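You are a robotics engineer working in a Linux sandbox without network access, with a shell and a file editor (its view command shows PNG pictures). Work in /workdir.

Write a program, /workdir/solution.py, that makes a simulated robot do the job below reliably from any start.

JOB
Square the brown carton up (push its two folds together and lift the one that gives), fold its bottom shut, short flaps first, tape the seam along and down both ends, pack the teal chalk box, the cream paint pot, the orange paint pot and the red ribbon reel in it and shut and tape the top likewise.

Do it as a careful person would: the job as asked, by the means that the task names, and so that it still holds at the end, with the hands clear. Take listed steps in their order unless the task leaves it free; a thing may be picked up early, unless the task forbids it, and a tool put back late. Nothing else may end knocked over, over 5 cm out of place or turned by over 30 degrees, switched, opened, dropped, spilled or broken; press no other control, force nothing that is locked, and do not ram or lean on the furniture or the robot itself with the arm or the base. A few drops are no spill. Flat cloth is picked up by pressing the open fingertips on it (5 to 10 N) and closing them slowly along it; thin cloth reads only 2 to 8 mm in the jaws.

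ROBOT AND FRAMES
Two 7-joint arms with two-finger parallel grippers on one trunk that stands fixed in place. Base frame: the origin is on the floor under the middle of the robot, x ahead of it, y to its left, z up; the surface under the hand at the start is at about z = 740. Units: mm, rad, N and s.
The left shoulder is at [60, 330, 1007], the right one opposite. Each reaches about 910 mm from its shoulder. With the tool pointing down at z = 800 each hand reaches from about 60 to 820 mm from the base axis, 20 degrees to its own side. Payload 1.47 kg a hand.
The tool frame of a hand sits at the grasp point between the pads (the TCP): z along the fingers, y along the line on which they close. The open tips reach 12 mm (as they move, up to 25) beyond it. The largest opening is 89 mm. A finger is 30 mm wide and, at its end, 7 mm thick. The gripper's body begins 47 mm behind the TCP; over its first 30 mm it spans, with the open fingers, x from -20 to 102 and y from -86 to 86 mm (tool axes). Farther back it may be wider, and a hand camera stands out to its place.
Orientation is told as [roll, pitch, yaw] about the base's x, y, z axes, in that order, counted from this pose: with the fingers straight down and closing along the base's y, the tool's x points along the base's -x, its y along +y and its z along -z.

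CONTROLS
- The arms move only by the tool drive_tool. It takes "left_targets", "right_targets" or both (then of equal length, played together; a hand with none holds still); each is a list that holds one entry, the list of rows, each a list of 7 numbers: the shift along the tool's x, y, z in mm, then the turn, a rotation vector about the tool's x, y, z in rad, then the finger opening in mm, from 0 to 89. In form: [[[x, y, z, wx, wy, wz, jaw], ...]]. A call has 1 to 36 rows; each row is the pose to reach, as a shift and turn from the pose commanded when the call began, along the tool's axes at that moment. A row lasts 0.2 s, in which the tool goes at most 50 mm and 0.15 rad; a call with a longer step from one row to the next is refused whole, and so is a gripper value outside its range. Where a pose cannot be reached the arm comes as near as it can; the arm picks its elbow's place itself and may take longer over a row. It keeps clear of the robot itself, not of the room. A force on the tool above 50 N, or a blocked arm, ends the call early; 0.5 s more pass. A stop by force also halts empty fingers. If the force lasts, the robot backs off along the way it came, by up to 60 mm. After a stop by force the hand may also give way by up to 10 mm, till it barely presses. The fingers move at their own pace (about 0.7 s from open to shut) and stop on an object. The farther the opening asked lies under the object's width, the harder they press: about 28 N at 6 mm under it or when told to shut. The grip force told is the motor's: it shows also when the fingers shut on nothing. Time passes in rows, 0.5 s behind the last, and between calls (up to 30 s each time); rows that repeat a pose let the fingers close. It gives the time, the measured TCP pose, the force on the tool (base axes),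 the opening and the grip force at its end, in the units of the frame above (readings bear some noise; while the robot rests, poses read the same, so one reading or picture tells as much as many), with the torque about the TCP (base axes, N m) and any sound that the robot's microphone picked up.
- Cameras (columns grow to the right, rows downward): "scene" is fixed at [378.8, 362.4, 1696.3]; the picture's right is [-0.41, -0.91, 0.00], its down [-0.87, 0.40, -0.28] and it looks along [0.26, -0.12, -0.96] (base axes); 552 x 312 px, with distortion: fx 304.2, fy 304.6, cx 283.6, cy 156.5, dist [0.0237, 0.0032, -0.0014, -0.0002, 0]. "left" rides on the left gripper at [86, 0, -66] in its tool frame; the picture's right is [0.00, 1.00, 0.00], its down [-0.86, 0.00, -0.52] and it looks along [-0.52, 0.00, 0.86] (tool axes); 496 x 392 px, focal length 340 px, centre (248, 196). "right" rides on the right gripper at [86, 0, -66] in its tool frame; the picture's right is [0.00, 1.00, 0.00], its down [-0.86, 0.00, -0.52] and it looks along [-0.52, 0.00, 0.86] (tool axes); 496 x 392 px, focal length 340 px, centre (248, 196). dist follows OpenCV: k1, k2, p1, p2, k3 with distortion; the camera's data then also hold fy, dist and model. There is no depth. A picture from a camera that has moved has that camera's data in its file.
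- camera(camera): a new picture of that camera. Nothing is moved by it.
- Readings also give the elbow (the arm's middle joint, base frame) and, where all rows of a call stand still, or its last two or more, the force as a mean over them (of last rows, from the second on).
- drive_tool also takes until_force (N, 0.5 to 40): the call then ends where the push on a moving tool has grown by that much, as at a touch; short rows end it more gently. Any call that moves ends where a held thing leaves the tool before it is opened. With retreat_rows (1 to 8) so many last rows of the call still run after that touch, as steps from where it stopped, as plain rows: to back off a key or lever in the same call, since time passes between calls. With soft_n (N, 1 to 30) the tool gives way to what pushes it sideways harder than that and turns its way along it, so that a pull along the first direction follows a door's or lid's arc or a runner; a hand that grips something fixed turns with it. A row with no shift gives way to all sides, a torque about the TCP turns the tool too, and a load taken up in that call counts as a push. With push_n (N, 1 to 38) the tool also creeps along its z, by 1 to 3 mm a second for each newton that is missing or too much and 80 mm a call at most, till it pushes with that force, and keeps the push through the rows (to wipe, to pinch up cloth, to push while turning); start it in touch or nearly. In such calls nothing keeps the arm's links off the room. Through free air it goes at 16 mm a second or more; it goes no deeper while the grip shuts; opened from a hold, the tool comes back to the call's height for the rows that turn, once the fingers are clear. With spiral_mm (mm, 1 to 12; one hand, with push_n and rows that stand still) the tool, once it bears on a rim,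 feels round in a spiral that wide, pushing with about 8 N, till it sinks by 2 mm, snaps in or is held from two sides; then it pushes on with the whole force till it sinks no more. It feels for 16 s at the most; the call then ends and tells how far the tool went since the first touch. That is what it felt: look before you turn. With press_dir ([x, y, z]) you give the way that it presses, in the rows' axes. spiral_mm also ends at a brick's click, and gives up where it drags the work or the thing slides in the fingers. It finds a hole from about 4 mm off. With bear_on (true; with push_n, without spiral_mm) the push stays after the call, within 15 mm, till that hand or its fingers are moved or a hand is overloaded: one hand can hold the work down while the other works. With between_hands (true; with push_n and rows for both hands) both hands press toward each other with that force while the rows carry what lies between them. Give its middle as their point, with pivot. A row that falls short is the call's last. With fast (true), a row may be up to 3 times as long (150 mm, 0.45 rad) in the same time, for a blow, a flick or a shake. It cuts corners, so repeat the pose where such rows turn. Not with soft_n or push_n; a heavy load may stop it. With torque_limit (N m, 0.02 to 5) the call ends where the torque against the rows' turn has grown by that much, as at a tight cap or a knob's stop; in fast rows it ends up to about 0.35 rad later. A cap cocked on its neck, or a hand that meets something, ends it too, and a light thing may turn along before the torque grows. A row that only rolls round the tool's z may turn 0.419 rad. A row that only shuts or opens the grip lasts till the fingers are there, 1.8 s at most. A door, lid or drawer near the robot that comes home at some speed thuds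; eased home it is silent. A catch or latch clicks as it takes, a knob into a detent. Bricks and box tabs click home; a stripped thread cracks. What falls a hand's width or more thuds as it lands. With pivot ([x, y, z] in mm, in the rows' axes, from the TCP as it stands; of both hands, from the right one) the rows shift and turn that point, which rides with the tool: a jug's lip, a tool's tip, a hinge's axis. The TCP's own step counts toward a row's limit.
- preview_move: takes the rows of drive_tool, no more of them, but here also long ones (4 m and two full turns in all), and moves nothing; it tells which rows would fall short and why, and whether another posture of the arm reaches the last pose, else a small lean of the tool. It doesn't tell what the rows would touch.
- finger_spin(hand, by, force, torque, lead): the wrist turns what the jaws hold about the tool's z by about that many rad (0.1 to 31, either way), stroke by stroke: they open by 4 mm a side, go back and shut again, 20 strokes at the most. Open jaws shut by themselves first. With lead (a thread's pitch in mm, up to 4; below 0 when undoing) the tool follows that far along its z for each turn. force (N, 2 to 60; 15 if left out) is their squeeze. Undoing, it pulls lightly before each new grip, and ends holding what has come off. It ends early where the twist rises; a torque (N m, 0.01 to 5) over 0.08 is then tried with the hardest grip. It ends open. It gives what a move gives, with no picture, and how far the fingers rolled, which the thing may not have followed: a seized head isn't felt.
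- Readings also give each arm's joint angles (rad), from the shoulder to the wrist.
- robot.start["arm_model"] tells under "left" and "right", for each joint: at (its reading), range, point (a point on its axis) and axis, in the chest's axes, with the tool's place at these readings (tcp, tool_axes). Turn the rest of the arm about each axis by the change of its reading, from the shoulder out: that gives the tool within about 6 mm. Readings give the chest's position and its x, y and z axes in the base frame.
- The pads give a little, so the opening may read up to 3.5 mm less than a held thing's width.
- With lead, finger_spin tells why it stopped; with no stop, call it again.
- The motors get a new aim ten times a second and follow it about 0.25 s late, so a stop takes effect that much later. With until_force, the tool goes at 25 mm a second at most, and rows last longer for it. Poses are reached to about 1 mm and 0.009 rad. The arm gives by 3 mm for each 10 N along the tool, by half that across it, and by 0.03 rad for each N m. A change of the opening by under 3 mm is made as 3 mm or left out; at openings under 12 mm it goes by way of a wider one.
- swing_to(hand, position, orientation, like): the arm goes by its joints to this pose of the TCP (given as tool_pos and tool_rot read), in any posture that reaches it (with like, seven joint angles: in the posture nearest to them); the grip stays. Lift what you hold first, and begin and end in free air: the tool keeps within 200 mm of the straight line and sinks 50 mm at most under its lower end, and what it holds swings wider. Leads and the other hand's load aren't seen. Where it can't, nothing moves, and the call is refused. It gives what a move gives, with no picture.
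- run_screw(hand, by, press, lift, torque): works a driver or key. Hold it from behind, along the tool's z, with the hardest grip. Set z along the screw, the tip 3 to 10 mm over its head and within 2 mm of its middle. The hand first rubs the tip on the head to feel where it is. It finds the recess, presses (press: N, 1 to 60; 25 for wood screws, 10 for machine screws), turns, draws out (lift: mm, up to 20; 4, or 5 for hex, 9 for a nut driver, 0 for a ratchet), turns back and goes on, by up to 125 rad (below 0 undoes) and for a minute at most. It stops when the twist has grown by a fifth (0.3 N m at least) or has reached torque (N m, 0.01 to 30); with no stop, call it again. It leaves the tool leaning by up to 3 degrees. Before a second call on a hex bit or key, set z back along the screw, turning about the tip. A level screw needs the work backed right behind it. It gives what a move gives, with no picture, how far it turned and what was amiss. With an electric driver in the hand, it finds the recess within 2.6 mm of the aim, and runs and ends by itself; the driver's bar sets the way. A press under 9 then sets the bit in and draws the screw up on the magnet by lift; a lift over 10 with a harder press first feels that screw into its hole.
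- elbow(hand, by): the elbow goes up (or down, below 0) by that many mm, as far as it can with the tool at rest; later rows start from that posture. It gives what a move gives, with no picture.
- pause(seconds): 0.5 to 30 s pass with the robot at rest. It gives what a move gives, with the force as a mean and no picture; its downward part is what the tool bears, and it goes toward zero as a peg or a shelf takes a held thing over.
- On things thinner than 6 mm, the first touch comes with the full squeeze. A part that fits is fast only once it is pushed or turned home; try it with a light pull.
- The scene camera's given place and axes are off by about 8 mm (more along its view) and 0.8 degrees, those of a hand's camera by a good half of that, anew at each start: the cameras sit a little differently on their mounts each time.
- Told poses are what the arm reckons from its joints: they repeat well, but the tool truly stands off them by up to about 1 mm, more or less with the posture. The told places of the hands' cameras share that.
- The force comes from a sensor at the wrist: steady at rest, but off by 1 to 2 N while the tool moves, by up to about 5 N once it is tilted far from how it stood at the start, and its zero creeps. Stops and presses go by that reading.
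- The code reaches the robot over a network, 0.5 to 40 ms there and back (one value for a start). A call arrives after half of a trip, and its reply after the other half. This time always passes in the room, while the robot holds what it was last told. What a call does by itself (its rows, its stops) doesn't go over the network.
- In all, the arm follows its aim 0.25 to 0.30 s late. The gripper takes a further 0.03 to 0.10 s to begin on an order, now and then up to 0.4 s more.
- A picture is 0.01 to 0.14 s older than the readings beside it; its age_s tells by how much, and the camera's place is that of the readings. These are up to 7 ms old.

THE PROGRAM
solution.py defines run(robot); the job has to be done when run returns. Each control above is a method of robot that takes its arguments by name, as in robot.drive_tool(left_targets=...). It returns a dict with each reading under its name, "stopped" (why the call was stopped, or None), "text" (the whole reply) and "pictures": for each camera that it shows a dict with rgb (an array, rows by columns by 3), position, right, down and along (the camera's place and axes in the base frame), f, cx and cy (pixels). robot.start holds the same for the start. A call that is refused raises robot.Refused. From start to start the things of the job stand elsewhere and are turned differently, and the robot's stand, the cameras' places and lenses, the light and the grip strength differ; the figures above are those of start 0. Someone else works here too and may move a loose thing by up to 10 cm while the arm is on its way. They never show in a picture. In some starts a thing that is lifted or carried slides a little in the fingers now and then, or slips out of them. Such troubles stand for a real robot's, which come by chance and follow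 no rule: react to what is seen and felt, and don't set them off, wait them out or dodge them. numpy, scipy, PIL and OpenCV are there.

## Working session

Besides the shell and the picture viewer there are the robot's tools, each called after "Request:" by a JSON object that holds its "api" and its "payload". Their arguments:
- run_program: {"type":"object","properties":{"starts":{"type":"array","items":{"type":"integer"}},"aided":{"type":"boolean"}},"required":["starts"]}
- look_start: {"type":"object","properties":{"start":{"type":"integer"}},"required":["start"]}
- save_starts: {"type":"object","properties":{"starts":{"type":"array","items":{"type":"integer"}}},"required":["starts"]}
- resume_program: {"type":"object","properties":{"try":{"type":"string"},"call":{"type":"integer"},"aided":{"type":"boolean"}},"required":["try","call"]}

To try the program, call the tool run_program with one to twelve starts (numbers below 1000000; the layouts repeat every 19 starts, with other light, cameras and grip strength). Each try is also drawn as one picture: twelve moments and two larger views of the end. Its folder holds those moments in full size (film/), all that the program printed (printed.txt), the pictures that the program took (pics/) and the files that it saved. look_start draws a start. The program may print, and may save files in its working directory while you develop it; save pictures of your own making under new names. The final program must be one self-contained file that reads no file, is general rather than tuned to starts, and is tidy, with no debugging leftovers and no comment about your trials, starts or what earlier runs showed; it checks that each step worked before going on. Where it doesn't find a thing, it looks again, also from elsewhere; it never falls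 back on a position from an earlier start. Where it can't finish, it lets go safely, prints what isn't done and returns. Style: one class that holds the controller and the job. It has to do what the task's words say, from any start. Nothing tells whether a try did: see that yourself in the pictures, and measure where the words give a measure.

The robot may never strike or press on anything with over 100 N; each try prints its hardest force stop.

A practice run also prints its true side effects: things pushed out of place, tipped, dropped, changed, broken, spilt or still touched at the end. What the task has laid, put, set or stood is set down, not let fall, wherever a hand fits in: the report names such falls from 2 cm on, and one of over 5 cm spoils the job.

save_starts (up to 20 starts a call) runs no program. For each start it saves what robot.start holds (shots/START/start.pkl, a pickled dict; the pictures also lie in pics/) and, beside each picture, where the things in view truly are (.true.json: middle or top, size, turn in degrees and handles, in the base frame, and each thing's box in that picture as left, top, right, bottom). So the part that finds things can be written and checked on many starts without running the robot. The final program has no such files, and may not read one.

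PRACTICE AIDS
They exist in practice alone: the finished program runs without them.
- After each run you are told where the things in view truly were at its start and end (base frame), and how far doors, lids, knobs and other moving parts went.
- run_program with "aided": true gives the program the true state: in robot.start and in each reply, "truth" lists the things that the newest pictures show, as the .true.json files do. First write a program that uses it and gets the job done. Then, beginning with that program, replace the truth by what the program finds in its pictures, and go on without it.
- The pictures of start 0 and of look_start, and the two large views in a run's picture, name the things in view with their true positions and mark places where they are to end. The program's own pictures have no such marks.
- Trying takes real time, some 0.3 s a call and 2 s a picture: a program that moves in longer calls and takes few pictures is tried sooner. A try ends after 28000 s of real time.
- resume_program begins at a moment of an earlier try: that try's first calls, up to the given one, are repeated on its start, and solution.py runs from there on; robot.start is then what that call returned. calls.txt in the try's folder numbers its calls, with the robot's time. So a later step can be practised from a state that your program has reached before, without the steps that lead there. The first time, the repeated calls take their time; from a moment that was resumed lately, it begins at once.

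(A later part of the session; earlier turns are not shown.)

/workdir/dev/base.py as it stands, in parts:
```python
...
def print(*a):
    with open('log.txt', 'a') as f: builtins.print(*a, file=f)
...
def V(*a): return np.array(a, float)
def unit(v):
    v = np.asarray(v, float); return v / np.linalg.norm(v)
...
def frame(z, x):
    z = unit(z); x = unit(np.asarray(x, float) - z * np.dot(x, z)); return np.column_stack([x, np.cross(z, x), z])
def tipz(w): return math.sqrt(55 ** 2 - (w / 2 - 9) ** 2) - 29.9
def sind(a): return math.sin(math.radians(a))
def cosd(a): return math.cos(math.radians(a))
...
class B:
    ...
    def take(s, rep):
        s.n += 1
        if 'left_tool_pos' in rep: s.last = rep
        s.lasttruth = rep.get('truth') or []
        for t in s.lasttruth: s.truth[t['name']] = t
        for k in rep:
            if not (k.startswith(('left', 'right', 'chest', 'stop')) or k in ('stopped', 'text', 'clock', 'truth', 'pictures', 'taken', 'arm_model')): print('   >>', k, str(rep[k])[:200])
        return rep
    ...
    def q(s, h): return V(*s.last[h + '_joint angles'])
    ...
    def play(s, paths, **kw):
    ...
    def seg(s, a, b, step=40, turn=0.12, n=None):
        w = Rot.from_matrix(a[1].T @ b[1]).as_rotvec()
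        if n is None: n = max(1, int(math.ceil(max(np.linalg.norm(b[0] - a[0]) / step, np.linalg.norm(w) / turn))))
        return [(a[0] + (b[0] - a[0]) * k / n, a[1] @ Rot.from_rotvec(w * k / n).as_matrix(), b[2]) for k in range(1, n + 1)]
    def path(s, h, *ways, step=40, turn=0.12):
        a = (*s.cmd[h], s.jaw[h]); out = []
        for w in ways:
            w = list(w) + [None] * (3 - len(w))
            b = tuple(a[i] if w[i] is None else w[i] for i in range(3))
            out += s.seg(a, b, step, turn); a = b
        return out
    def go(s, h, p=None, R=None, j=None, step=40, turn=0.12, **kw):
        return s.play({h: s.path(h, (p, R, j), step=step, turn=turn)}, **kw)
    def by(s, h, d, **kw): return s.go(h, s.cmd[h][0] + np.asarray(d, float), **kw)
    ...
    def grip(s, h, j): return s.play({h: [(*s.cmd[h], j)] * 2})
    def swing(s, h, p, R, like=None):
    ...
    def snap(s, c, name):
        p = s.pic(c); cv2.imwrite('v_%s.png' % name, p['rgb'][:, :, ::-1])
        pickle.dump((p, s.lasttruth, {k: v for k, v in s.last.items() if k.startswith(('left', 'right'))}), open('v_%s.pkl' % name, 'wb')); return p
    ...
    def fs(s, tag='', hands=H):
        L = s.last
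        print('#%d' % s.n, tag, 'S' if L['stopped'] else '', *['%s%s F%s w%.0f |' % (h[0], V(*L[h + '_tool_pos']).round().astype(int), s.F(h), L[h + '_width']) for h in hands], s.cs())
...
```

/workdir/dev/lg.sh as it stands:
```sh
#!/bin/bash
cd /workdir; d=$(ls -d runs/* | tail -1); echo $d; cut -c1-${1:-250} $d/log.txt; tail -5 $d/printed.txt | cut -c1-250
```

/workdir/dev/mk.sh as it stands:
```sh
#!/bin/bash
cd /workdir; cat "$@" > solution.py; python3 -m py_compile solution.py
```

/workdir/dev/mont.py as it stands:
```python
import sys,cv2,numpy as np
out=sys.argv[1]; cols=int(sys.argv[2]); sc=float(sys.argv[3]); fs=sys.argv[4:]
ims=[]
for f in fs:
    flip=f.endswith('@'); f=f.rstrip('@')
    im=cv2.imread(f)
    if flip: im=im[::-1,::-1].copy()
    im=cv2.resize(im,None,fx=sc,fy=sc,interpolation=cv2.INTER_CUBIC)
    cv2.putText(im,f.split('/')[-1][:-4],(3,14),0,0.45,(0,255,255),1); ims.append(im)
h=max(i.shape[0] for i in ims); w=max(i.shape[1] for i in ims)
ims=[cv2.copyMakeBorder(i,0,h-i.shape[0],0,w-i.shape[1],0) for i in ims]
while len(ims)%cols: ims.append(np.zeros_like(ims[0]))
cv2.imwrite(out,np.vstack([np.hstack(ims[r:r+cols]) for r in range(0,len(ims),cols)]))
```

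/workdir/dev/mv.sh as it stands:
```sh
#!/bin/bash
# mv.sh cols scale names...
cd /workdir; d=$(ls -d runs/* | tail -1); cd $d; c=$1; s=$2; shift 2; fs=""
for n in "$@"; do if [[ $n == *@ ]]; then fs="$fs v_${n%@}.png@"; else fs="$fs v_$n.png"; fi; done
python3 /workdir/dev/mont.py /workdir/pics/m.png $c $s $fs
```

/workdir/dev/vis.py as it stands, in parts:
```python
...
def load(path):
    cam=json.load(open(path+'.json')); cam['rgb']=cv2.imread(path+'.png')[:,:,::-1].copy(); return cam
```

Request:
{"api": "resume_program", "payload": {"try": "010_start16", "call": 21, "aided": true}}

```text
start 16: the program ran to its end; ended at 48 s after 16 calls; force stops 0; side effects: tape gun is still touched; picture: runs/012_start16/film.png
truly, at the start (base frame, mm): brown carton middle [485.0, 150.0, 742.0], turned -90.0 degrees; teal chalk box middle [566.0, 488.0, 752.0], turned -26.0 degrees; brown carton inside top [443.0, 150.0, 818.0], turned -90.0 degrees; cream paint pot middle [349.0, 390.0, 767.0], turned -175.0 degrees; orange paint pot middle [674.0, 435.0, 767.0], turned -33.0 degrees; red ribbon reel middle [712.0, 340.0, 755.0], turned -7.0 degrees; brown carton back wall middle [485.0, 0.0, 751.0], turned to 178.0 degrees (shut 90.0, open 0.0); brown carton back bottom flap middle [399.0, 0.0, 751.0], turned to 0.0 degrees (shut 90.0, open 0.0); brown carton front bottom flap middle [399.0, 150.0, 742.0], turned to 0.0 degrees (shut 90.0, open 0.0); brown carton left wall middle [485.0, 185.0, 748.0], turned to 2.0 degrees (shut 90.0, open 0.0); brown carton left bottom flap middle [403.0, 185.0, 748.0], turned to 0.0 degrees (shut 90.0, open 0.0); brown carton back top flap middle [571.0, 0.0, 751.0], turned to 0.0 degrees (shut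 90.0, open 0.0); brown carton front top flap middle [571.0, 150.0, 742.0], turned to 0.0 degrees (shut 90.0, open 0.0); brown carton left top flap middle [567.0, 185.0, 748.0], turned to 0.0 degrees (shut 90.0, open 0.0); carton leaflet middle [824.0, 75.0, 873.0], turned -90.0 degrees; red tape gun middle [519.0, -246.0, 769.0], turned 10.0 degrees
truly, at the end (base frame, mm): brown carton middle [485.0, 150.0, 742.0], turned -90.0 degrees; teal chalk box middle [566.0, 488.0, 752.0], turned -26.0 degrees; brown carton inside top [443.0, 150.0, 818.0], turned -90.0 degrees; cream paint pot middle [349.0, 390.0, 767.0], turned -175.0 degrees; orange paint pot middle [674.0, 435.0, 767.0], turned -33.0 degrees; red ribbon reel middle [712.0, 340.0, 755.0], turned -7.0 degrees; red tape gun middle [495.0, 22.0, 947.0], turned -29.0 degrees; brown carton front top flap middle [572.0, 150.0, 742.0], turned to 0.0 degrees (shut 90.0, open 0.0); brown carton left top flap middle [568.0, 185.0, 748.0], turned to 0.0 degrees (shut 90.0, open 0.0); brown carton back top flap middle [571.0, 0.0, 751.0], turned to 0.4 degrees (shut 90.0, open 0.0); brown carton left wall middle [485.0, 185.0, 748.0], turned to 2.0 degrees (shut 90.0, open 0.0); brown carton back wall middle [485.0, 0.0, 751.0], turned to 178.0 degrees (shut 90.0, open 0.0); brown carton front bottom flap middle [399.0, 150.0, 742.0], turned to 0.0 degrees (shut 90.0, open 0.0); brown carton left bottom flap middle [403.0, 185.0, 748.0], turned to 0.0 degrees (shut 90.0, open 0.0); brown carton back bottom flap middle [399.0, 0.0, 751.0], turned to 0.0 degrees (shut 90.0, open 0.0); carton leaflet middle [824.0, 75.0, 873.0], turned -90.0 degrees
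truly, parts that move: brown carton back wall turns from 90 (shut) to 0 (open) degrees: 178 at the start, 178 to 178 on the way, 178 at the end; brown carton back bottom flap turns from 90 (shut) to 0 (open) degrees: 0 at the start, 0 to 0 on the way, 0 at the end; brown carton front bottom flap turns from 90 (shut) to 0 (open) degrees: 0 at the start, 0 to 0 on the way, 0 at the end; brown carton left wall turns from 90 (shut) to 0 (open) degrees: 2 at the start, 2 to 2 on the way, 2 at the end; brown carton left bottom flap turns from 90 (shut) to 0 (open) degrees: 0 at the start, 0 to 0 on the way, 0 at the end; brown carton back top flap turns from 90 (shut) to 0 (open) degrees: 0 at the start, 0 to 0.5 on the way, 0.4 at the end; brown carton front top flap turns from 90 (shut) to 0 (open) degrees: 0 at the start, 0 to 0 on the way, 0 at the end; brown carton left top flap turns from 90 (shut) to 0 (open) degrees: 0 at the start, 0 to 0 on the way, 0 at the end
```

```bash
cd /workdir; dev/lg.sh; dev/mv.sh 3 1 l0@ l2@ l3@
```

```text
runs/012_start16
#3   r[533  -1 950] F[ 0.   0.1 -3. ] T[-0.05, 0.18, -0.02] w22.0 f28 lF [0.3 0.3 0.1] ([560.0, -17.0, 915.0], -29.0, 91, [[518.0, 7.0, 996.0]])
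#4 press  r[532  -1 949] F[-0.1  0.  -2.6] T[-0.05, 0.14, -0.02] w22.0 f27 lF [0.  0.7 0. ] ([560.0, -16.0, 913.0], -29.0, 91, [[518.0, 7.0, 995.0]])
#5 press  r[533  -1 948] F[-0.1  0.  -2.2] T[-0.07, 0.15, -0.02] w22.0 f28 lF [-0.4  0.7 -0.1] ([560.0, -16.0, 913.0], -29.0, 91, [[518.0, 7.0, 995.0]])
#6 press  r[532  -1 948] F[-0.5  0.   1.8] T[-0.07, 0.07, -0.02] w22.0 f28 lF [-0.2  0.7 -0.1] ([560.0, -16.0, 913.0], -28.0, 91, [[517.0, 7.0, 994.0]])
#7 drag  r[520   6 948] F[ 0.8 -0.5  3.5] T[-0.19, -0.23, -0.03] w22.0 f28 lF [-0.1  0.6  0.1] ([548.0, -9.0, 913.0], -28.0, 91, [[504.0, 15.0, 994.0]])
C[485 150 746] y-90 t2 lW=2
#8 drag  r[506  14 948] F[ 0.7 -0.7  3.7] T[-0.21, -0.2, -0.03] w22.0 f28 lF [-0.1  0.4  0.2] ([534.0, -2.0, 913.0], -28.0, 91, [[491.0, 22.0, 995.0]])
C[485 150 746] y-90 t2 lW=2
#9 drag  r[494  21 949] F[ 0.4 -0.4  3.4] T[-0.15, -0.2, -0.05] w22.0 f28 lF [-0.3  0.5  0.1] ([521.0, 6.0, 914.0], -28.0, 91, [[478.0, 30.0, 995.0]])
C[485 150 746] y-90 t2 lW=2
#10 drag  r[481  30 949] F[ 0.7 -0.4  3.6] T[-0.19, -0.24, -0.06] w22.0 f28 lF [-0.2  0.4  0. ] ([508.0, 14.0, 914.0], -28.0, 91, [[465.0, 38.0, 995.0]])
C[485 150 746] y-90 t2 lW=2
#11 drag  r[468  37 949] F[ 0.6 -0.8  5.2] T[-0.25, -0.27, -0.04] w22.0 f28 lF [-0.3  0.4  0.2] ([496.0, 21.0, 914.0], -28.0, 91, [[453.0, 45.0, 995.0]])
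C[485 150 746] y-90 t2 lW=2
#13 lift  r[468  38 958] F[ 0.1  0.5 -3.6] T[-0.02, 0.17, -0.04] w22.0 f28 lF [0.2 0.4 0.1] ([495.0, 22.0, 923.0], -29.0, 91, [[453.0, 46.0, 1005.0]])
C[485 150 742] y-90 t0 lW=2
#14 lift  r[468  38 971] F[ 0.1  0.  -3.7] T[-0.01, 0.16, 0.0] w22.0 f28 lF [0.  0.5 0. ] ([495.0, 22.0, 936.0], -29.0, 91, [[453.0, 46.0, 1017.0]])
C[485 150 742] y-90 t0 lW=2
#15 lift  r[468  38 983] F[ 0.2  0.2 -3.5] T[-0.04, 0.18, 0.01] w22.0 f28 lF [-0.2  0.6  0.5] ([495.0, 22.0, 947.0], -29.0, 91, [[453.0, 46.0, 1029.0]])
C[485 150 742] y-90 t0 lW=2
```

View /workdir/pics/m.png

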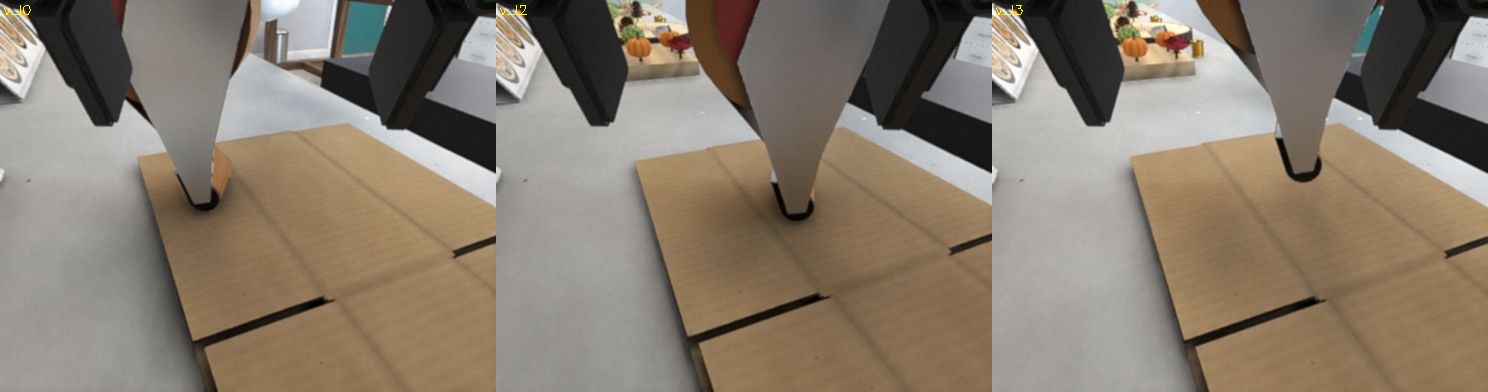

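```bash
cd /workdir; python3 - <<'E'
import json,glob
for n in range(19):
    T={}
    for f in glob.glob(f'shots/{n}/pics/*.true.json'):
        d=json.load(open(f))
        for t in (d if isinstance(d,list) else d.get('things',[])): T[t['name']]=t
    s=''
    for k in ['brown carton','red tape gun','carton leaflet','teal chalk box','cream paint pot','orange paint pot','red ribbon reel']:
        t=T.get(k); s+=' %s:%s'%(k.split()[-1][:4], ('%d,%d,%d'%(t['centre'][0],t['centre'][1],t['yaw'])) if t else '-')
    print(n,s)
print(json.dumps(T['brown carton'])); print(json.dumps(T.get('brown carton left wall')))
E
```

```text
0  cart:608,136,-73 gun:603,-267,34 leaf:- box:623,425,69 pot:721,465,-11 pot:546,306,-108 reel:827,406,65
1  cart:499,70,-95 gun:459,-300,14 leaf:784,4,-85 box:579,355,55 pot:490,285,79 pot:388,333,154 reel:592,251,109
2  cart:534,191,-115 gun:497,-228,13 leaf:- box:580,453,9 pot:467,432,45 pot:436,521,-61 reel:688,488,72
3  cart:- gun:519,-296,10 leaf:824,25,-90 box:585,427,61 pot:346,259,24 pot:693,366,165 reel:492,366,3
4  cart:- gun:536,-307,0 leaf:845,18,-97 box:490,272,-6 pot:356,326,-21 pot:438,367,-102 reel:629,275,124
5  cart:512,180,-85 gun:582,-225,19 leaf:- box:620,452,-66 pot:602,356,-179 pot:526,394,123 reel:751,452,-144
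6  cart:580,205,-93 gun:581,-146,7 leaf:- box:624,497,-98 pot:508,376,-168 pot:625,383,107 reel:731,390,-39
7  cart:597,123,-65 gun:- leaf:- box:709,372,17 pot:572,372,65 pot:621,454,97 reel:763,468,-59
8  cart:588,56,-110 gun:700,-286,2 leaf:- box:679,376,40 pot:463,251,-128 pot:546,353,-134 reel:670,224,-6
9  cart:517,126,-73 gun:582,-243,8 leaf:- box:580,365,-41 pot:493,488,61 pot:457,347,48 reel:688,369,82
10  cart:479,128,-97 gun:619,-222,1 leaf:808,72,-89 box:601,408,-135 pot:386,293,-86 pot:404,437,79 reel:544,308,-84
11  cart:635,150,-90 gun:669,-246,10 leaf:- box:574,448,-136 pot:720,313,111 pot:801,269,-42 reel:821,410,-167
12  cart:499,85,-103 gun:501,-317,23 leaf:815,-18,-87 box:439,304,-133 pot:408,406,-46 pot:663,336,-145 reel:345,239,-87
13  cart:403,96,-93 gun:449,-345,4 leaf:766,-31,-90 box:439,274,166 pot:393,383,-48 pot:291,385,25 reel:642,326,-141
14  cart:396,70,-58 gun:482,-296,31 leaf:- box:463,308,37 pot:397,430,81 pot:563,365,0 reel:356,345,35
15  cart:557,173,-110 gun:- leaf:- box:396,341,107 pot:457,469,103 pot:552,428,108 reel:724,413,-141
16  cart:485,150,-90 gun:519,-246,10 leaf:824,75,-90 box:566,488,-26 pot:349,390,-175 pot:674,435,-33 reel:712,340,-7
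17  cart:622,97,-91 gun:619,-274,17 leaf:- box:451,262,90 pot:804,307,-110 pot:450,367,104 reel:635,312,-96
18  cart:508,186,-85 gun:487,-146,12 leaf:- box:629,416,-108 pot:440,359,104 pot:446,534,25 reel:528,463,-174
{"name": "brown carton", "centre": [508.0, 186.0, 742.0], "size": [220.0, 96.0, 4.0], "yaw": -85.0, "tilt": 0, "foot_top_z": [740.0, 743.0], "box": [48, 262, 189, 317]}
{"name": "brown carton left wall", "centre": [505.0, 221.0, 748.0], "moves": "turns", "axis": [-1.0, -0.09, 0.0], "pivot": [511.0, 146.0, 749.0], "now": 2.0, "shut_open": [90.0, 0.0], "box": [53, 267, 188, 322]}
```

View /workdir/start0/pics/000_scene.png

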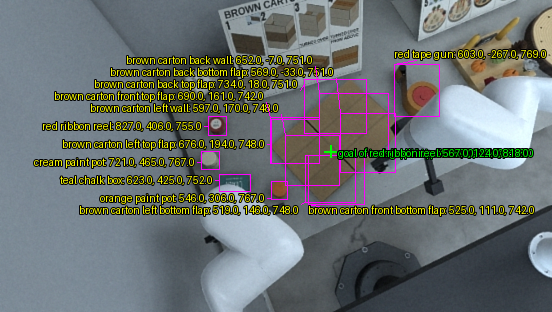

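```bash
cd /workdir; cat > dev/e5.py <<'E'
def palm(o, tau, up=Z): return frame(-up*cosd(tau)-o*sind(tau), o)
def run(robot):
    b = B(robot)
    t = b.truth['brown carton']; c = V(*t['centre']); c[2]=740
    u = V(cosd(t['yaw']), sind(t['yaw']), 0); v = np.cross(Z,u)
    w=60; tip = V(-15,0,tipz(w))
    def hp(pt,o,tau):
        R=palm(o,tau); return (pt-R@tip,R,w)
    fl=c-110*u; fr=c+260*u
    b.grip('left',w); b.grip('right',w)
    p,R,_=hp(fr+8*u+Z*150,u,15); b.swing('right',p,R); print(b.q('right').round(2).tolist())
    p,R,_=hp(fl-8*u+Z*150,-u,5); b.swing('left',p,R); print(b.q('left').round(2).tolist())
    b.play({'right':b.path('right',hp(fr+8*u+Z*20,u,15)),'left':b.path('left',hp(fl-8*u+Z*15,-u,5))})
    for h in H:
        b.by(h,-Z*25,step=2,until_force=3); print(h,'corner',b.cmd[h][0]+b.cmd[h][1]@tip)
    b.by('left',Z*0.5); b.by('right',Z*2.5)
    b.by('left',u*8,step=3); b.by('right',-u*25,step=2,until_force=4); b.fs('push')
    tl=b.cmd['left'][0]+b.cmd['left'][1]@tip; tr=b.cmd['right'][0]+b.cmd['right'][1]@tip
    print(tl-fl,tr-fr,(tr-tl)@u)
    def st(th,pre,ta,lift=None):
        z=150*(sind(th)-sind(2)) if lift is None else lift
        b.play({'right':b.path('right',hp(tr-u*(150*(1-cosd(th))+pre)+Z*z,u,15),step=3),'left':b.path('left',hp(tl+u*pre+Z*30*(sind(ta)-sind(5)),-u,ta),step=3,turn=.03)}); b.fs((th,pre,ta))
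    st(2,8,5); st(2,14,5); st(2,14,5,6); st(2,14,5,12); st(10,12,5); st(15,9,5); st(20,7,5); st(30,5,5); st(45,4,10); st(60,3,15); st(75,3,20); st(90,3,25); st(100,3,25)
    b.snap('scene','s')
E
dev/mk.sh dev/base.py dev/e5.py
```

```text
(no output)
```

Request:
{"api": "run_program", "payload": {"starts": [1], "aided": true}}

```text
start 1: the program ran to its end; ended at 47 s after 25 calls; force stops 0; side effects: kit carton right is still touched; kit carton back is still touched; kit carton left is still touched; picture: runs/013_start1/film.png
truly, at the start (base frame, mm): brown carton middle [499.0, 70.0, 742.0], turned -95.0 degrees; teal chalk box middle [579.0, 355.0, 752.0], turned 55.0 degrees; brown carton inside top [457.0, 73.0, 819.0], turned -95.0 degrees; cream paint pot middle [490.0, 285.0, 767.0], turned 79.0 degrees; orange paint pot middle [388.0, 333.0, 767.0], turned 154.0 degrees; red ribbon reel middle [592.0, 251.0, 755.0], turned 109.0 degrees; brown carton back wall middle [487.0, -80.0, 751.0], turned to 178.0 degrees (shut 90.0, open 0.0); brown carton back bottom flap middle [401.0, -73.0, 751.0], turned to 0.0 degrees (shut 90.0, open 0.0); brown carton back top flap middle [573.0, -87.0, 751.0], turned to 0.0 degrees (shut 90.0, open 0.0); brown carton front bottom flap middle [413.0, 76.0, 742.0], turned to -0.0 degrees (shut 90.0, open 0.0); brown carton left wall middle [502.0, 105.0, 748.0], turned to 2.0 degrees (shut 90.0, open 0.0); brown carton left bottom flap middle [420.0, 111.0, 748.0], turned to 0.0 degrees (shut 90.0, open 0.0); brown carton front top flap middle [585.0, 63.0, 742.0], turned to -0.0 degrees (shut 90.0, open 0.0); red tape gun middle [459.0, -300.0, 769.0], turned 14.0 degrees; brown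 carton left top flap middle [584.0, 98.0, 748.0], turned to 0.0 degrees (shut 90.0, open 0.0); carton leaflet middle [784.0, 4.0, 873.0], turned -85.0 degrees
truly, at the end (base frame, mm): brown carton middle [498.0, 33.0, 759.0], turned -95.0 degrees; teal chalk box middle [579.0, 355.0, 752.0], turned 55.0 degrees; cream paint pot middle [490.0, 285.0, 767.0], turned 79.0 degrees; orange paint pot middle [388.0, 333.0, 767.0], turned 154.0 degrees; red ribbon reel middle [592.0, 251.0, 755.0], turned 109.0 degrees; brown carton left wall middle [511.0, 176.0, 835.0], turned to 119.0 degrees (shut 90.0, open 0.0); brown carton right wall middle [492.0, -46.0, 822.0], turned to 119.0 degrees (shut 90.0, open 0.0); brown carton left bottom flap middle [429.0, 183.0, 835.0], turned to 0.0 degrees (shut 90.0, open 0.0); brown carton left top flap middle [593.0, 169.0, 834.0], turned to 0.0 degrees (shut 90.0, open 0.0); brown carton right bottom flap middle [409.0, -39.0, 822.0], turned to -0.0 degrees (shut 90.0, open 0.0); brown carton right top flap middle [574.0, -53.0, 822.0], turned to -0.0 degrees (shut 90.0, open 0.0); brown carton back wall middle [504.0, 97.0, 898.0], turned to 61.0 degrees (shut 90.0, open 0.0); brown carton back bottom flap middle [418.0, 105.0, 898.0], turned to 0.0 degrees (shut 90.0, open 0.0); brown carton back top flap middle [590.0, 90.0, 898.0], turned to 0.0 degrees (shut 90.0, open 0.0); brown carton front bottom flap middle [412.0, 41.0, 759.0], turned to 0.1 degrees (shut 90.0, open 0.0); brown carton front top flap middle [584.0, 26.0, 759.0], turned to 0.3 degrees (shut 90.0, open 0.0)
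truly, parts that move: brown carton back wall turns from 90 (shut) to 0 (open) degrees: 178 at the start, 61 to 178 on the way, 61 at the end; brown carton back bottom flap turns from 90 (shut) to 0 (open) degrees: 0 at the start, 0 to 0 on the way, 0 at the end; brown carton back top flap turns from 90 (shut) to 0 (open) degrees: 0 at the start, 0 to 0 on the way, 0 at the end; brown carton front bottom flap turns from 90 (shut) to 0 (open) degrees: -0 at the start, -0 to 0.1 on the way, 0.1 at the end; brown carton left wall turns from 90 (shut) to 0 (open) degrees: 2 at the start, 2 to 119 on the way, 119 at the end; brown carton left bottom flap turns from 90 (shut) to 0 (open) degrees: 0 at the start, 0 to 0 on the way, 0 at the end; brown carton front top flap turns from 90 (shut) to 0 (open) degrees: -0 at the start, -0 to 0.3 on the way, 0.3 at the end; brown carton left top flap turns from 90 (shut) to 0 (open) degrees: 0 at the start, 0 to 0 on the way, 0 at the end
```

```bash
cd /workdir; dev/lg.sh
```

```text
runs/013_start1
[0.16, -0.09, 0.0, 2.36, 0.34, 0.84, 1.6]
[0.08, 0.05, 0.16, 2.16, 0.1, 0.92, 1.66]
left corner [509.4 187.7 742.8]
right corner [ 476.1 -196.2  748.1]
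#11 push S l[511 199 763] F[0.  0.4 0.2] w60 | r[ 475 -206  766] F[ 0.  -0.6 -0.5] w60 | C[500  72 742] y-95 t0 lW=2
[0.2 0.2 3.3] [0.2 2.7 9.8] 367.4753226265189
#12 (2, 8, 5)  l[512 199 763] F[ 1.2 12.4  1.3] w60 | r[ 475 -205  766] F[ -1.4 -11.5   0. ] w60 | C[500  73 742] y-95 t0 lW=2
#13 (2, 14, 5)  l[512 199 763] F[ 0.5 21.5  2.6] w60 | r[ 476 -205  766] F[ -2.1 -21.1   0.3] w61 | C[501  73 742] y-95 t0 lW=2
#14 (2, 14, 5)  l[512 199 763] F[ 1.1 21.5  2.4] w60 | r[ 476 -204  772] F[ -2.  -20.9   0.3] w60 | C[501  73 742] y-95 t0 lW=4.2
#15 (2, 14, 5)  l[512 199 763] F[ 1.  21.6  2.4] w60 | r[ 476 -204  778] F[ -2.1 -20.6   1.1] w60 | C[501  73 742] y-95 t0 lW=6.5
#16 (10, 12, 5)  l[512 199 763] F[ 1.6 18.7  1.7] w60 | r[ 476 -202  787] F[ -2.  -19.5   1.5] w60 | C[501  73 742] y-95 t0 lW=10.2
#17 (15, 9, 5)  l[512 200 763] F[ 2.  14.4  0.3] w60 | r[ 476 -199  801] F[ -1.1 -13.6   1.2] w61 | C[500  73 742] y-95 t0 lW=15.5
#18 (20, 7, 5)  l[512 200 763] F[ 1.5 12.1  0.6] w60 | r[ 476 -196  813] F[ -1.4 -11.9   1.9] w60 | C[500  73 742] y-95 t0 lW=20.3
#19 (30, 5, 5)  l[512 200 762] F[1.3 8.6 0. ] w60 | r[ 477 -185  838] F[-1.3 -7.7  1.9] w60 | C[500  72 742] y-95 t0 lW=30.8
#20 (45, 4, 10)  l[512 201 764] F[ 1.1  6.5 -1.6] w60 | r[ 480 -161  869] F[-0.7 -5.4  2.9] w60 | C[501  71 743] y-95 t1 lW=47.1
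#21 (60, 3, 15)  l[511 200 765] F[ 0.6  2.9 -1.7] w60 | r[ 482 -130  892] F[ 0.  -3.1  1.1] w60 | C[500  69 745] y-95 t2 lW=63.8
#22 (75, 3, 20)  l[511 201 766] F[ 0.4  1.6 -1.4] w60 | r[484 -92 907] F[-0.4 -1.8  0.9] w60 | C[499  68 746] y-95 t2 lW=80.6
#23 (90, 3, 25)  l[512 202 766] F[ 0.9  1.6 -1.5] w60 | r[488 -54 912] F[-0.2 -1.6  0.1] w60 | C[500  68 748] y-95 t3 lW=95.4
#24 (100, 3, 25)  l[513 205 767] F[ 1.2  7.  -1.2] w60 | r[491 -31 908] F[-0.6 -7.1 -0.6] w60 | C[498  33 759] y-95 t4 lW=119
```

```bash
cd /workdir
python3 - <<'E'
s=open('dev/e5.py').read()
a=s.index("    def st(")
s=s[:a]+'''    def way(th,pre,ta,dz=0):
        z=150*(sind(th)-sind(2))+dz
        return hp(tr-u*(150*(1-cosd(th))+pre)+Z*z,u,15), hp(tl+u*pre+Z*30*(sind(ta)-sind(5)),-u,ta)
    def st(*L):
        P={'right':[],'left':[]}; a={h:(*b.cmd[h],w) for h in H}
        for l in L:
            r,lf=way(*l); n=max(len(b.seg(a['right'],r,5)),len(b.seg(a['left'],lf,4,.03)))
            P['right']+=b.seg(a['right'],r,n=n); P['left']+=b.seg(a['left'],lf,n=n); a={'right':r,'left':lf}
        b.play(P); b.fs(L[-1])
    st((2,14,5)); st((6,14,5),(10,11,5)); st((15,8,5),(20,6,5,-1),(30,4,5,-2)); st((45,2,10,-4),(60,1,15,-6)); st((75,0,20,-8)); st((90,0,25,-10))
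    st((75,0,25,-10),(60,0,25,-10))
    b.play({'right':b.path('right',(b.cmd['right'][0]+u*25,),(b.cmd['right'][0]+u*25+Z*60,)),'left':b.path('left',(b.cmd['left'][0]-u*15,),(b.cmd['left'][0]-u*15+Z*230,))}); b.fs('free')
    b.snap('scene','s')
    th=b.truth['brown carton left wall']['now']; c=V(*b.truth['brown carton']['centre']); c[2]=740
    R=palm(u,0); top=lambda th: c+u*150*cosd(th)+Z*(150*sind(th)+7+tipz(w))
    b.go('right',top(th)+Z*20,R); b.by('right',-Z*30,step=2,until_force=3); b.fs('top')
    d=b.cmd['right'][0]-top(th)-Z*1; print(d)
    for a in list(range(int(th/10+1)*10,111,10))+[115,105,95,90]:
        b.go('right',top(a)+d,step=3); b.fs(a,['right'])
    b.by('right',Z*30); b.fs('free',['right']); b.take(robot.pause(seconds=20)); b.fs('free',['right'])
'''
open('dev/e5.py','w').write(s)
E
dev/mk.sh dev/base.py dev/e5.py
```

```text
(no output)
```

Request:
{"api": "run_program", "payload": {"starts": [1], "aided": true}}

```text
start 1: the program ran to its end; ended at 93 s after 36 calls; force stops 0; side effects: none; picture: runs/014_start1/film.png
truly, at the start (base frame, mm): brown carton middle [499.0, 70.0, 742.0], turned -95.0 degrees; teal chalk box middle [579.0, 355.0, 752.0], turned 55.0 degrees; brown carton inside top [457.0, 73.0, 819.0], turned -95.0 degrees; cream paint pot middle [490.0, 285.0, 767.0], turned 79.0 degrees; orange paint pot middle [388.0, 333.0, 767.0], turned 154.0 degrees; red ribbon reel middle [592.0, 251.0, 755.0], turned 109.0 degrees; brown carton back wall middle [487.0, -80.0, 751.0], turned to 178.0 degrees (shut 90.0, open 0.0); brown carton back bottom flap middle [401.0, -73.0, 751.0], turned to 0.0 degrees (shut 90.0, open 0.0); brown carton back top flap middle [573.0, -87.0, 751.0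], turned to 0.0 degrees (shut 90.0, open 0.0); brown carton front bottom flap middle [413.0, 76.0, 742.0], turned to -0.0 degrees (shut 90.0, open 0.0); brown carton left wall middle [502.0, 105.0, 748.0], turned to 2.0 degrees (shut 90.0, open 0.0); brown carton left bottom flap middle [420.0, 111.0, 748.0], turned to 0.0 degrees (shut 90.0, open 0.0); brown carton front top flap middle [585.0, 63.0, 742.0], turned to -0.0 degrees (shut 90.0, open 0.0); red tape gun middle [459.0, -300.0, 769.0], turned 14.0 degrees; brown carton left top flap middle [584.0, 98.0, 748.0], turned to 0.0 degrees (shut 90.0, open 0.0); carton leaflet middle [784.0, 4.0, 873.0], turned -85.0 degrees
truly, at the end (base frame, mm): brown carton middle [500.0, 74.0, 742.0], turned -95.0 degrees; teal chalk box middle [579.0, 355.0, 752.0], turned 55.0 degrees; brown carton inside top [458.0, 78.0, 818.0], turned -95.0 degrees; cream paint pot middle [490.0, 285.0, 767.0], turned 79.0 degrees; orange paint pot middle [388.0, 333.0, 767.0], turned 154.0 degrees; red ribbon reel middle [592.0, 251.0, 755.0], turned 109.0 degrees; brown carton left wall middle [504.0, 119.0, 782.0], turned to 28.9 degrees (shut 90.0, open 0.0); brown carton left bottom flap middle [422.0, 126.0, 782.0], turned to 0.0 degrees (shut 90.0, open 0.0); brown carton left top flap middle [586.0, 113.0, 782.0], turned to 0.0 degrees (shut 90.0, open 0.0); brown carton back wall middle [490.0, -56.0, 818.0], turned to 151.1 degrees (shut 90.0, open 0.0); brown carton front bottom flap middle [414.0, 81.0, 742.0], turned to 0.1 degrees (shut 90.0, open 0.0); brown carton front top flap middle [586.0, 67.0, 742.0], turned to 0.0 degrees (shut 90.0, open 0.0); brown carton back bottom flap middle [404.0, -49.0, 818.0],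 turned to 0.0 degrees (shut 90.0, open 0.0); brown carton back top flap middle [576.0, -64.0, 818.0], turned to 0.0 degrees (shut 90.0, open 0.0); brown carton right bottom flap middle [404.0, -95.0, 778.0], turned to -0.0 degrees (shut 90.0, open 0.0); carton leaflet middle [784.0, 4.0, 873.0], turned -85.0 degrees
truly, parts that move: brown carton back wall turns from 90 (shut) to 0 (open) degrees: 178 at the start, 86.3 to 178 on the way, 151.1 at the end; brown carton back bottom flap turns from 90 (shut) to 0 (open) degrees: 0 at the start, 0 to 0 on the way, 0 at the end; brown carton back top flap turns from 90 (shut) to 0 (open) degrees: 0 at the start, 0 to 0 on the way, 0 at the end; brown carton front bottom flap turns from 90 (shut) to 0 (open) degrees: -0 at the start, -0 to 0.1 on the way, 0.1 at the end; brown carton left wall turns from 90 (shut) to 0 (open) degrees: 2 at the start, 2 to 93.7 on the way, 28.9 at the end; brown carton left bottom flap turns from 90 (shut) to 0 (open) degrees: 0 at the start, 0 to 0 on the way, 0 at the end; brown carton front top flap turns from 90 (shut) to 0 (open) degrees: -0 at the start, -0 to -0 on the way, 0 at the end; brown carton left top flap turns from 90 (shut) to 0 (open) degrees: 0 at the start, 0 to 0 on the way, 0 at the end
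```

```bash
cd /workdir; dev/lg.sh
```

```text
runs/014_start1
[0.16, -0.1, 0.0, 2.36, 0.35, 0.84, 1.59]
[0.08, 0.05, 0.16, 2.16, 0.1, 0.92, 1.66]
left corner [509.7 187.5 742.7]
right corner [ 475.7 -196.8  748.2]
#11 push S l[511 199 763] F[0.3 0.7 0. ] w60 | r[ 475 -206  766] F[-0.1 -0.7 -0.1] w60 | C[500  72 742] y-95 t0 lW=2
[ 0.4 -0.1  3.2] [ 0.3  2.8 10.1] 367.21323417591753
#12 (2, 14, 5)  l[512 198 763] F[ 1.6 20.8  1.9] w60 | r[ 476 -205  766] F[ -3.4 -21.2   3.4] w61 | C[501  72 742] y-95 t0 lW=2
#13 (10, 11, 5)  l[512 198 762] F[ 2.2 17.3  0.8] w60 | r[ 476 -203  787] F[ -2.1 -18.1   1.3] w61 | C[501  72 742] y-95 t0 lW=9.9
#14 (30, 4, 5, -2)  l[511 199 762] F[0.6 8.1 0.5] w60 | r[ 477 -186  835] F[-0.6 -8.2  1.9] w60 | C[500  72 742] y-95 t0 lW=29.7
#15 (60, 1, 15, -6)  l[512 204 764] F[ 1.   4.8 -1.1] w60 | r[ 482 -133  888] F[-1.9 -5.   5. ] w60 | C[501  73 745] y-95 t2 lW=60.7
#16 (75, 0, 20, -8)  l[512 205 765] F[ 0.9  3.7 -0.5] w60 | r[485 -97 904] F[-2.3 -4.3  8.9] w61 | C[501  73 746] y-95 t2 lW=76.7
#17 (90, 0, 25, -10)  l[511 206 766] F[ 0.9  2.8 -1.3] w60 | r[489 -56 910] F[-3.4 -1.3 12. ] w61 | C[501  72 748] y-94 t3 lW=93.7
#18 (60, 0, 25, -10)  l[511 206 766] F[ 1.   2.3 -0.6] w60 | r[ 483 -135  887] F[-2.3 -6.5  9.6] w61 | C[501  72 747] y-94 t3 lW=61.3
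STOP stopped in row 3 (right hand): the held thing left the tool; the commanded pose is now the measured one
#19 free S l[512 219 815] F[ 0.   0.  -0.3] w60 | r[ 478 -157  919] F[ 1.   0.3 -0.3] w59 | C[500  74 742] y-95 t0 lW=33.9
#22 top  l[512 219 815] F[ 0.1 -0.4  0. ] w60 | r[489 -50 842] F[ 0.   0.2 -0.2] w59 | C[500  74 742] y-95 t0 lW=28.9
[  0.  -0. -11.]
#23 40  r[490 -41 854] F[ 0.  -0.3 -0.6] w59 | C[500  74 742] y-95 t0 lW=28.9
#24 50  r[492 -22 872] F[-0.1  0.  -0.3] w59 | C[500  74 742] y-95 t0 lW=28.9
#25 60  r[493  -1 887] F[ 0.1  0.  -0.3] w59 | C[500  74 742] y-95 t0 lW=28.9
#26 70  r[495  23 898] F[-0.1  0.  -0.4] w59 | C[500  74 742] y-95 t0 lW=28.9
#27 80  r[497  48 905] F[-0.3  0.1 -0.4] w59 | C[500  74 742] y-95 t0 lW=28.9
#28 90  r[500  74 907] F[-0.1  0.2 -0.1] w59 | C[500  74 742] y-95 t0 lW=28.9
#29 100  r[501  99 905] F[-0.3 -0.1  0. ] w59 | C[500  74 742] y-95 t0 lW=28.9
#30 110  r[504 125 898] F[ 0.   0.3 -0.4] w59 | C[500  74 742] y-95 t0 lW=28.9
#31 115  r[506 137 893] F[-0.4  0.4  0. ] w59 | C[500  74 742] y-95 t0 lW=28.9
#32 105  r[503 112 902] F[-0.3 -0.1 -0.3] w59 | C[500  74 742] y-95 t0 lW=28.9
#33 95  r[501  86 906] F[ 0.2  0.4 -0.2] w59 | C[500  74 742] y-95 t0 lW=28.9
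#34 90  r[499  74 908] F[-0.1  0.1 -0.5] w59 | C[500  74 742] y-95 t0 lW=28.9
#35 free  r[499  73 936] F[ 0.1 -0.1 -0.2] w59 | C[500  74 742] y-95 t0 lW=28.9
#36 free  r[499  74 937] F[-0.3 -0.2 -0.3] w59 | C[500  74 742] y-95 t0 lW=28.9
```

```bash
cd /workdir; python3 - <<'E'
s=open('dev/e5.py').read()
a=s.index("    def way(")
s=s[:a]+'''    def way(th,pre,ta,sh=0,tb=15):
        za=30*(sind(ta)-sind(5)); ph=math.degrees(math.asin(za/220))
        A=tl+u*(sh+220*(1-cosd(ph)))+Z*za
        C=tr+u*(sh-150*(1-cosd(th-ph)))+Z*(150*(sind(th-ph)-sind(2))-min(2,th/20))
        d=unit(C-A)
        return hp(C-d*pre,u,tb), hp(A+d*pre*V(1,1,0),-u,ta)
    def st(*L,show=True):
        P={'right':[],'left':[]}; a={h:(*b.cmd[h],w) for h in H}
        for l in L:
            r,lf=way(*l); n=max(len(b.seg(a['right'],r,8)),len(b.seg(a['left'],lf,8,.05)))
            P['right']+=b.seg(a['right'],r,n=n); P['left']+=b.seg(a['left'],lf,n=n); a={'right':r,'left':lf}
        b.play(P); b.fs(L[-1])
    st((2,14,5)); st((6,14,5),(10,11,5),(15,8,5),(20,6,5),(30,4,5),(45,2,10),(60,1,15)); st((75,1,25,50),(90,1,35,90))
    for th in (80,70,60,50,40): st((th,1,35,90))
    st((60,1,35,90),(75,1,35,90),(90,1,35,90)); b.take(robot.pause(seconds=30)); b.fs()
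    for th in (80,70,60,50,40): st((th,1,35,90))
    st((60,1,35,90),(75,1,35,90),(90,1,40,90),(105,1,50,90),(120,1,55,90)); b.snap('scene','s');  b.take(robot.pause(seconds=2)); b.fs()
    for th in (105,90,80,70,60,50): st((th,1,50,90))
'''
open('dev/e5.py','w').write(s)
E
dev/mk.sh dev/base.py dev/e5.py
```

```text
(no output)
```

Request:
{"api": "run_program", "payload": {"starts": [1], "aided": true}}

```text
start 1: the program ran to its end; ended at 94 s after 35 calls; force stops 0; side effects: kit carton is still touched; kit carton right is still touched; kit carton back is still touched; kit carton left is still touched; kit carton right bottom is still touched; picture: runs/015_start1/film.png
truly, at the start (base frame, mm): brown carton middle [499.0, 70.0, 742.0], turned -95.0 degrees; teal chalk box middle [579.0, 355.0, 752.0], turned 55.0 degrees; brown carton inside top [457.0, 73.0, 819.0], turned -95.0 degrees; cream paint pot middle [490.0, 285.0, 767.0], turned 79.0 degrees; orange paint pot middle [388.0, 333.0, 767.0], turned 154.0 degrees; red ribbon reel middle [592.0, 251.0, 755.0], turned 109.0 degrees; brown carton back wall middle [487.0, -80.0, 751.0], turned to 178.0 degrees (shut 90.0, open 0.0); brown carton back bottom flap middle [401.0, -73.0, 751.0], turned to 0.0 degrees (shut 90.0, open 0.0); brown carton back top flap middle [573.0, -87.0, 751.0], turned to 0.0 degrees (shut 90.0, open 0.0); brown carton front bottom flap middle [413.0, 76.0, 742.0], turned to -0.0 degrees (shut 90.0, open 0.0); brown carton left wall middle [502.0, 105.0, 748.0], turned to 2.0 degrees (shut 90.0, open 0.0); brown carton left bottom flap middle [420.0, 111.0, 748.0], turned to 0.0 degrees (shut 90.0, open 0.0); brown carton front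 top flap middle [585.0, 63.0, 742.0], turned to -0.0 degrees (shut 90.0, open 0.0); red tape gun middle [459.0, -300.0, 769.0], turned 14.0 degrees; brown carton left top flap middle [584.0, 98.0, 748.0], turned to 0.0 degrees (shut 90.0, open 0.0); carton leaflet middle [784.0, 4.0, 873.0], turned -85.0 degrees
truly, at the end (base frame, mm): brown carton middle [499.0, -26.0, 753.0], turned -91.0 degrees; teal chalk box middle [579.0, 355.0, 752.0], turned 55.0 degrees; cream paint pot middle [457.0, 254.0, 763.0], turned 85.0 degrees; orange paint pot middle [388.0, 333.0, 767.0], turned 154.0 degrees; red ribbon reel middle [592.0, 251.0, 755.0], turned 109.0 degrees; brown carton left wall middle [501.0, 35.0, 824.0], turned to 54.7 degrees (shut 90.0, open 0.0); brown carton right wall middle [496.0, -187.0, 799.0], turned to 54.7 degrees (shut 90.0, open 0.0); red tape gun middle [456.0, -308.0, 769.0], turned 9.0 degrees; brown carton right bottom flap middle [413.0, -184.0, 799.0], turned to 0.2 degrees (shut 90.0, open 0.0); brown carton left top flap middle [583.0, 33.0, 824.0], turned to 0.0 degrees (shut 90.0, open 0.0); brown carton left bottom flap middle [418.0, 37.0, 824.0], turned to 0.0 degrees (shut 90.0, open 0.0); brown carton back wall middle [497.0, -125.0, 870.0], turned to 125.3 degrees (shut 90.0, open 0.0); brown carton right top flap middle [578.0, -188.0, 799.0], turned to -0.0 degrees (shut 90.0, open 0.0); brown carton back bottom flap middle [411.0, -123.0, 870.0], turned to 0.0 degrees (shut 90.0, open 0.0); brown carton front top flap middle [586.0, -28.0, 753.0], turned to 0.0 degrees (shut 90.0, open 0.0); brown carton front bottom flap middle [413.0, -24.0, 754.0], turned to 1.2 degrees (shut 90.0, open 0.0)
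truly, parts that move: brown carton back wall turns from 90 (shut) to 0 (open) degrees: 178 at the start, 69.4 to 178 on the way, 125.3 at the end; brown carton back bottom flap turns from 90 (shut) to 0 (open) degrees: 0 at the start, 0 to 0 on the way, 0 at the end; brown carton back top flap turns from 90 (shut) to 0 (open) degrees: 0 at the start, 0 to 0 on the way, 0 at the end; brown carton front bottom flap turns from 90 (shut) to 0 (open) degrees: -0 at the start, -0 to 1.2 on the way, 1.2 at the end; brown carton left wall turns from 90 (shut) to 0 (open) degrees: 2 at the start, 2 to 110.6 on the way, 54.7 at the end; brown carton left bottom flap turns from 90 (shut) to 0 (open) degrees: 0 at the start, 0 to 0 on the way, 0 at the end; brown carton front top flap turns from 90 (shut) to 0 (open) degrees: -0 at the start, -0 to -0 on the way, 0 at the end; brown carton left top flap turns from 90 (shut) to 0 (open) degrees: 0 at the start, 0 to 0 on the way, 0 at the end
```

```bash
cd /workdir; dev/lg.sh
```

```text
runs/015_start1
[0.16, -0.1, 0.0, 2.36, 0.35, 0.84, 1.59]
[0.09, 0.05, 0.15, 2.16, 0.1, 0.92, 1.66]
left corner [509.6 187.9 742.7]
right corner [ 475.3 -196.7  748.2]
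#11 push S l[511 199 763] F[ 0.2  0.8 -0.2] w60 | r[ 475 -206  766] F[ 0.  -0.6  0.1] w60 | C[500  73 742] y-95 t0 lW=2
[0.4 0.3 3.2] [-0.   3.1 10. ] 367.29796953692386
#12 (2, 14, 5)  l[512 198 763] F[ 1.5 21.1  1.4] w60 | r[ 476 -205  766] F[ -3.  -21.7   3.6] w61 | C[501  73 742] y-95 t0 lW=2
STOP stopped in row 8 (right hand): the held thing left the tool; the commanded pose is now the measured one
#13 (60, 1, 15) S l[512 200 763] F[0.3 3.  0.1] w60 | r[ 476 -200  804] F[-0.5 -3.1 -0.4] w60 | C[501  74 747] y-95 t3 lW=10.3
#14 (90, 1, 35, 90)  l[503 112 767] F[ 0.5  1.4 -0.9] w60 | r[ 478 -154  908] F[-0.2 -1.2  0.8] w60 | C[497 -25 750] y-92 t4 lW=94.7
#15 (80, 1, 35, 90)  l[503 112 766] F[ 0.4  0.2 -0.6] w60 | r[ 476 -180  905] F[-0.4 -1.1  2.6] w60 | C[498 -25 750] y-92 t4 lW=84.4
#16 (70, 1, 35, 90)  l[503 112 766] F[ 0.3  0.1 -0.6] w60 | r[ 475 -205  898] F[ 0.  -2.4  3.5] w60 | C[498 -25 749] y-92 t4 lW=74.3
#17 (60, 1, 35, 90)  l[503 112 766] F[ 0.5  0.6 -0.4] w60 | r[ 473 -228  885] F[-0.3 -2.8  3.6] w61 | C[498 -24 749] y-92 t4 lW=64
#18 (50, 1, 35, 90)  l[504 112 767] F[ 0.7  2.  -0.2] w60 | r[ 471 -249  869] F[-0.7 -3.   3.1] w61 | C[498 -24 749] y-92 t4 lW=53.6
#19 (40, 1, 35, 90)  l[504 112 767] F[ 0.8  2.1 -0.1] w60 | r[ 469 -267  848] F[-1.6 -4.6  3.8] w60 | C[498 -23 749] y-92 t4 lW=43.3
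#20 (90, 1, 35, 90)  l[503 112 766] F[ 0.4  1.1 -1.1] w60 | r[ 479 -154  908] F[-0.7 -1.4 -0.2] w59 | C[499 -25 750] y-91 t4 lW=94.8
#21   l[504 112 766] F[ 0.4  0.8 -0.9] w60 | r[ 479 -154  908] F[-0.6 -1.4 -0.1] w59 | C[499 -25 750] y-91 t4 lW=94.8
#22 (80, 1, 35, 90)  l[503 112 766] F[ 0.4  0.  -0.7] w60 | r[ 476 -181  905] F[ 0.  -1.4  2. ] w59 | C[499 -25 750] y-91 t4 fB=1.1 lW=84.2
#23 (70, 1, 35, 90)  l[503 112 766] F[ 0.3  0.2 -0.5] w60 | r[ 475 -205  898] F[-0.1 -2.   3.9] w60 | C[499 -25 750] y-91 t4 fB=1.2 lW=74.3
#24 (60, 1, 35, 90)  l[503 112 766] F[ 0.2  0.2 -0.2] w60 | r[ 473 -228  885] F[ 0.1 -2.6  3.6] w60 | C[499 -25 749] y-91 t4 fB=1.2 lW=64.4
#25 (50, 1, 35, 90)  l[504 112 766] F[ 0.4  1.  -0.2] w60 | r[ 471 -249  869] F[-0.8 -3.8  3.4] w60 | C[499 -24 749] y-91 t4 fB=1.2 lW=54.1
#26 (40, 1, 35, 90)  l[504 112 767] F[ 0.4  1.6 -0.1] w60 | r[ 469 -266  848] F[-1.  -4.8  3.4] w61 | C[499 -24 749] y-91 t4 fB=1.2 lW=44.2
   >> the left forearm leant on something, up to 63 N 
   >> hardest press of base, trunk or arm so far 63 N
STOP stopped in row 23 (left hand): the arm was blocked (forearm on something outside); the commanded pose is now the measured one
#27 (120, 1, 55, 90) S l[503 106 771] F[ 0.8  0.5 -1.2] w60 | r[ 482 -127  907] F[-0.5 -0.8 -0.2] w59 | C[498 -31 756] y-91 t7 fB=1.2 lW=110.4
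   >> hardest press of base, trunk or arm so far 63 N
#29   l[503 106 771] F[ 0.8  0.5 -1. ] w60 | r[ 482 -127  907] F[-0.4 -0.8 -0.4] w59 | C[498 -31 756] y-91 t7 fB=1.2 lW=110.3 rW=110.3
   >> hardest press of base, trunk or arm so far 63 N
#30 (105, 1, 50, 90)  l[504 111 769] F[-0.4 -4.   6.7] w60 | r[ 482 -121  906] F[ 0.  -1.4  0. ] w59 | C[499 -27 755] y-91 t7 fB=1.2 lW=110.6 rW=110.6
   >> hardest press of base, trunk or arm so far 63 N
#31 (90, 1, 50, 90)  l[504 111 769] F[-0.3 -3.9  7. ] w60 | r[ 478 -159  908] F[ 0.4 -0.8 -0.3] w59 | C[499 -27 754] y-91 t6 fB=1.2 lW=95.3 rW=95.3
   >> hardest press of base, trunk or arm so far 63 N
#32 (80, 1, 50, 90)  l[504 111 769] F[-0.2 -4.3  7.1] w60 | r[ 476 -186  904] F[ 0.1 -1.6  3.2] w59 | C[499 -27 754] y-91 t6 fB=1.2 lW=84.6 rW=84.6
   >> hardest press of base, trunk or arm so far 63 N
#33 (70, 1, 50, 90)  l[504 111 769] F[-0.6 -3.8  6.9] w60 | r[ 474 -211  896] F[ 0.  -1.5  3.7] w59 | C[499 -26 754] y-91 t6 lW=74.4 rW=74.4
   >> hardest press of base, trunk or arm so far 63 N
#34 (60, 1, 50, 90)  l[504 111 769] F[-0.6 -3.9  7.5] w60 | r[ 472 -233  882] F[ 0.  -2.3  3.3] w60 | C[499 -26 753] y-91 t6 lW=64.8 rW=64.8
   >> hardest press of base, trunk or arm so far 63 N
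#35 (50, 1, 50, 90)  l[504 111 769] F[-0.3 -3.6  7.4] w60 | r[ 470 -253  866] F[-1.1 -3.2  3.4] w60 | C[499 -26 753] y-91 t6 lW=54.7 rW=54.7
```

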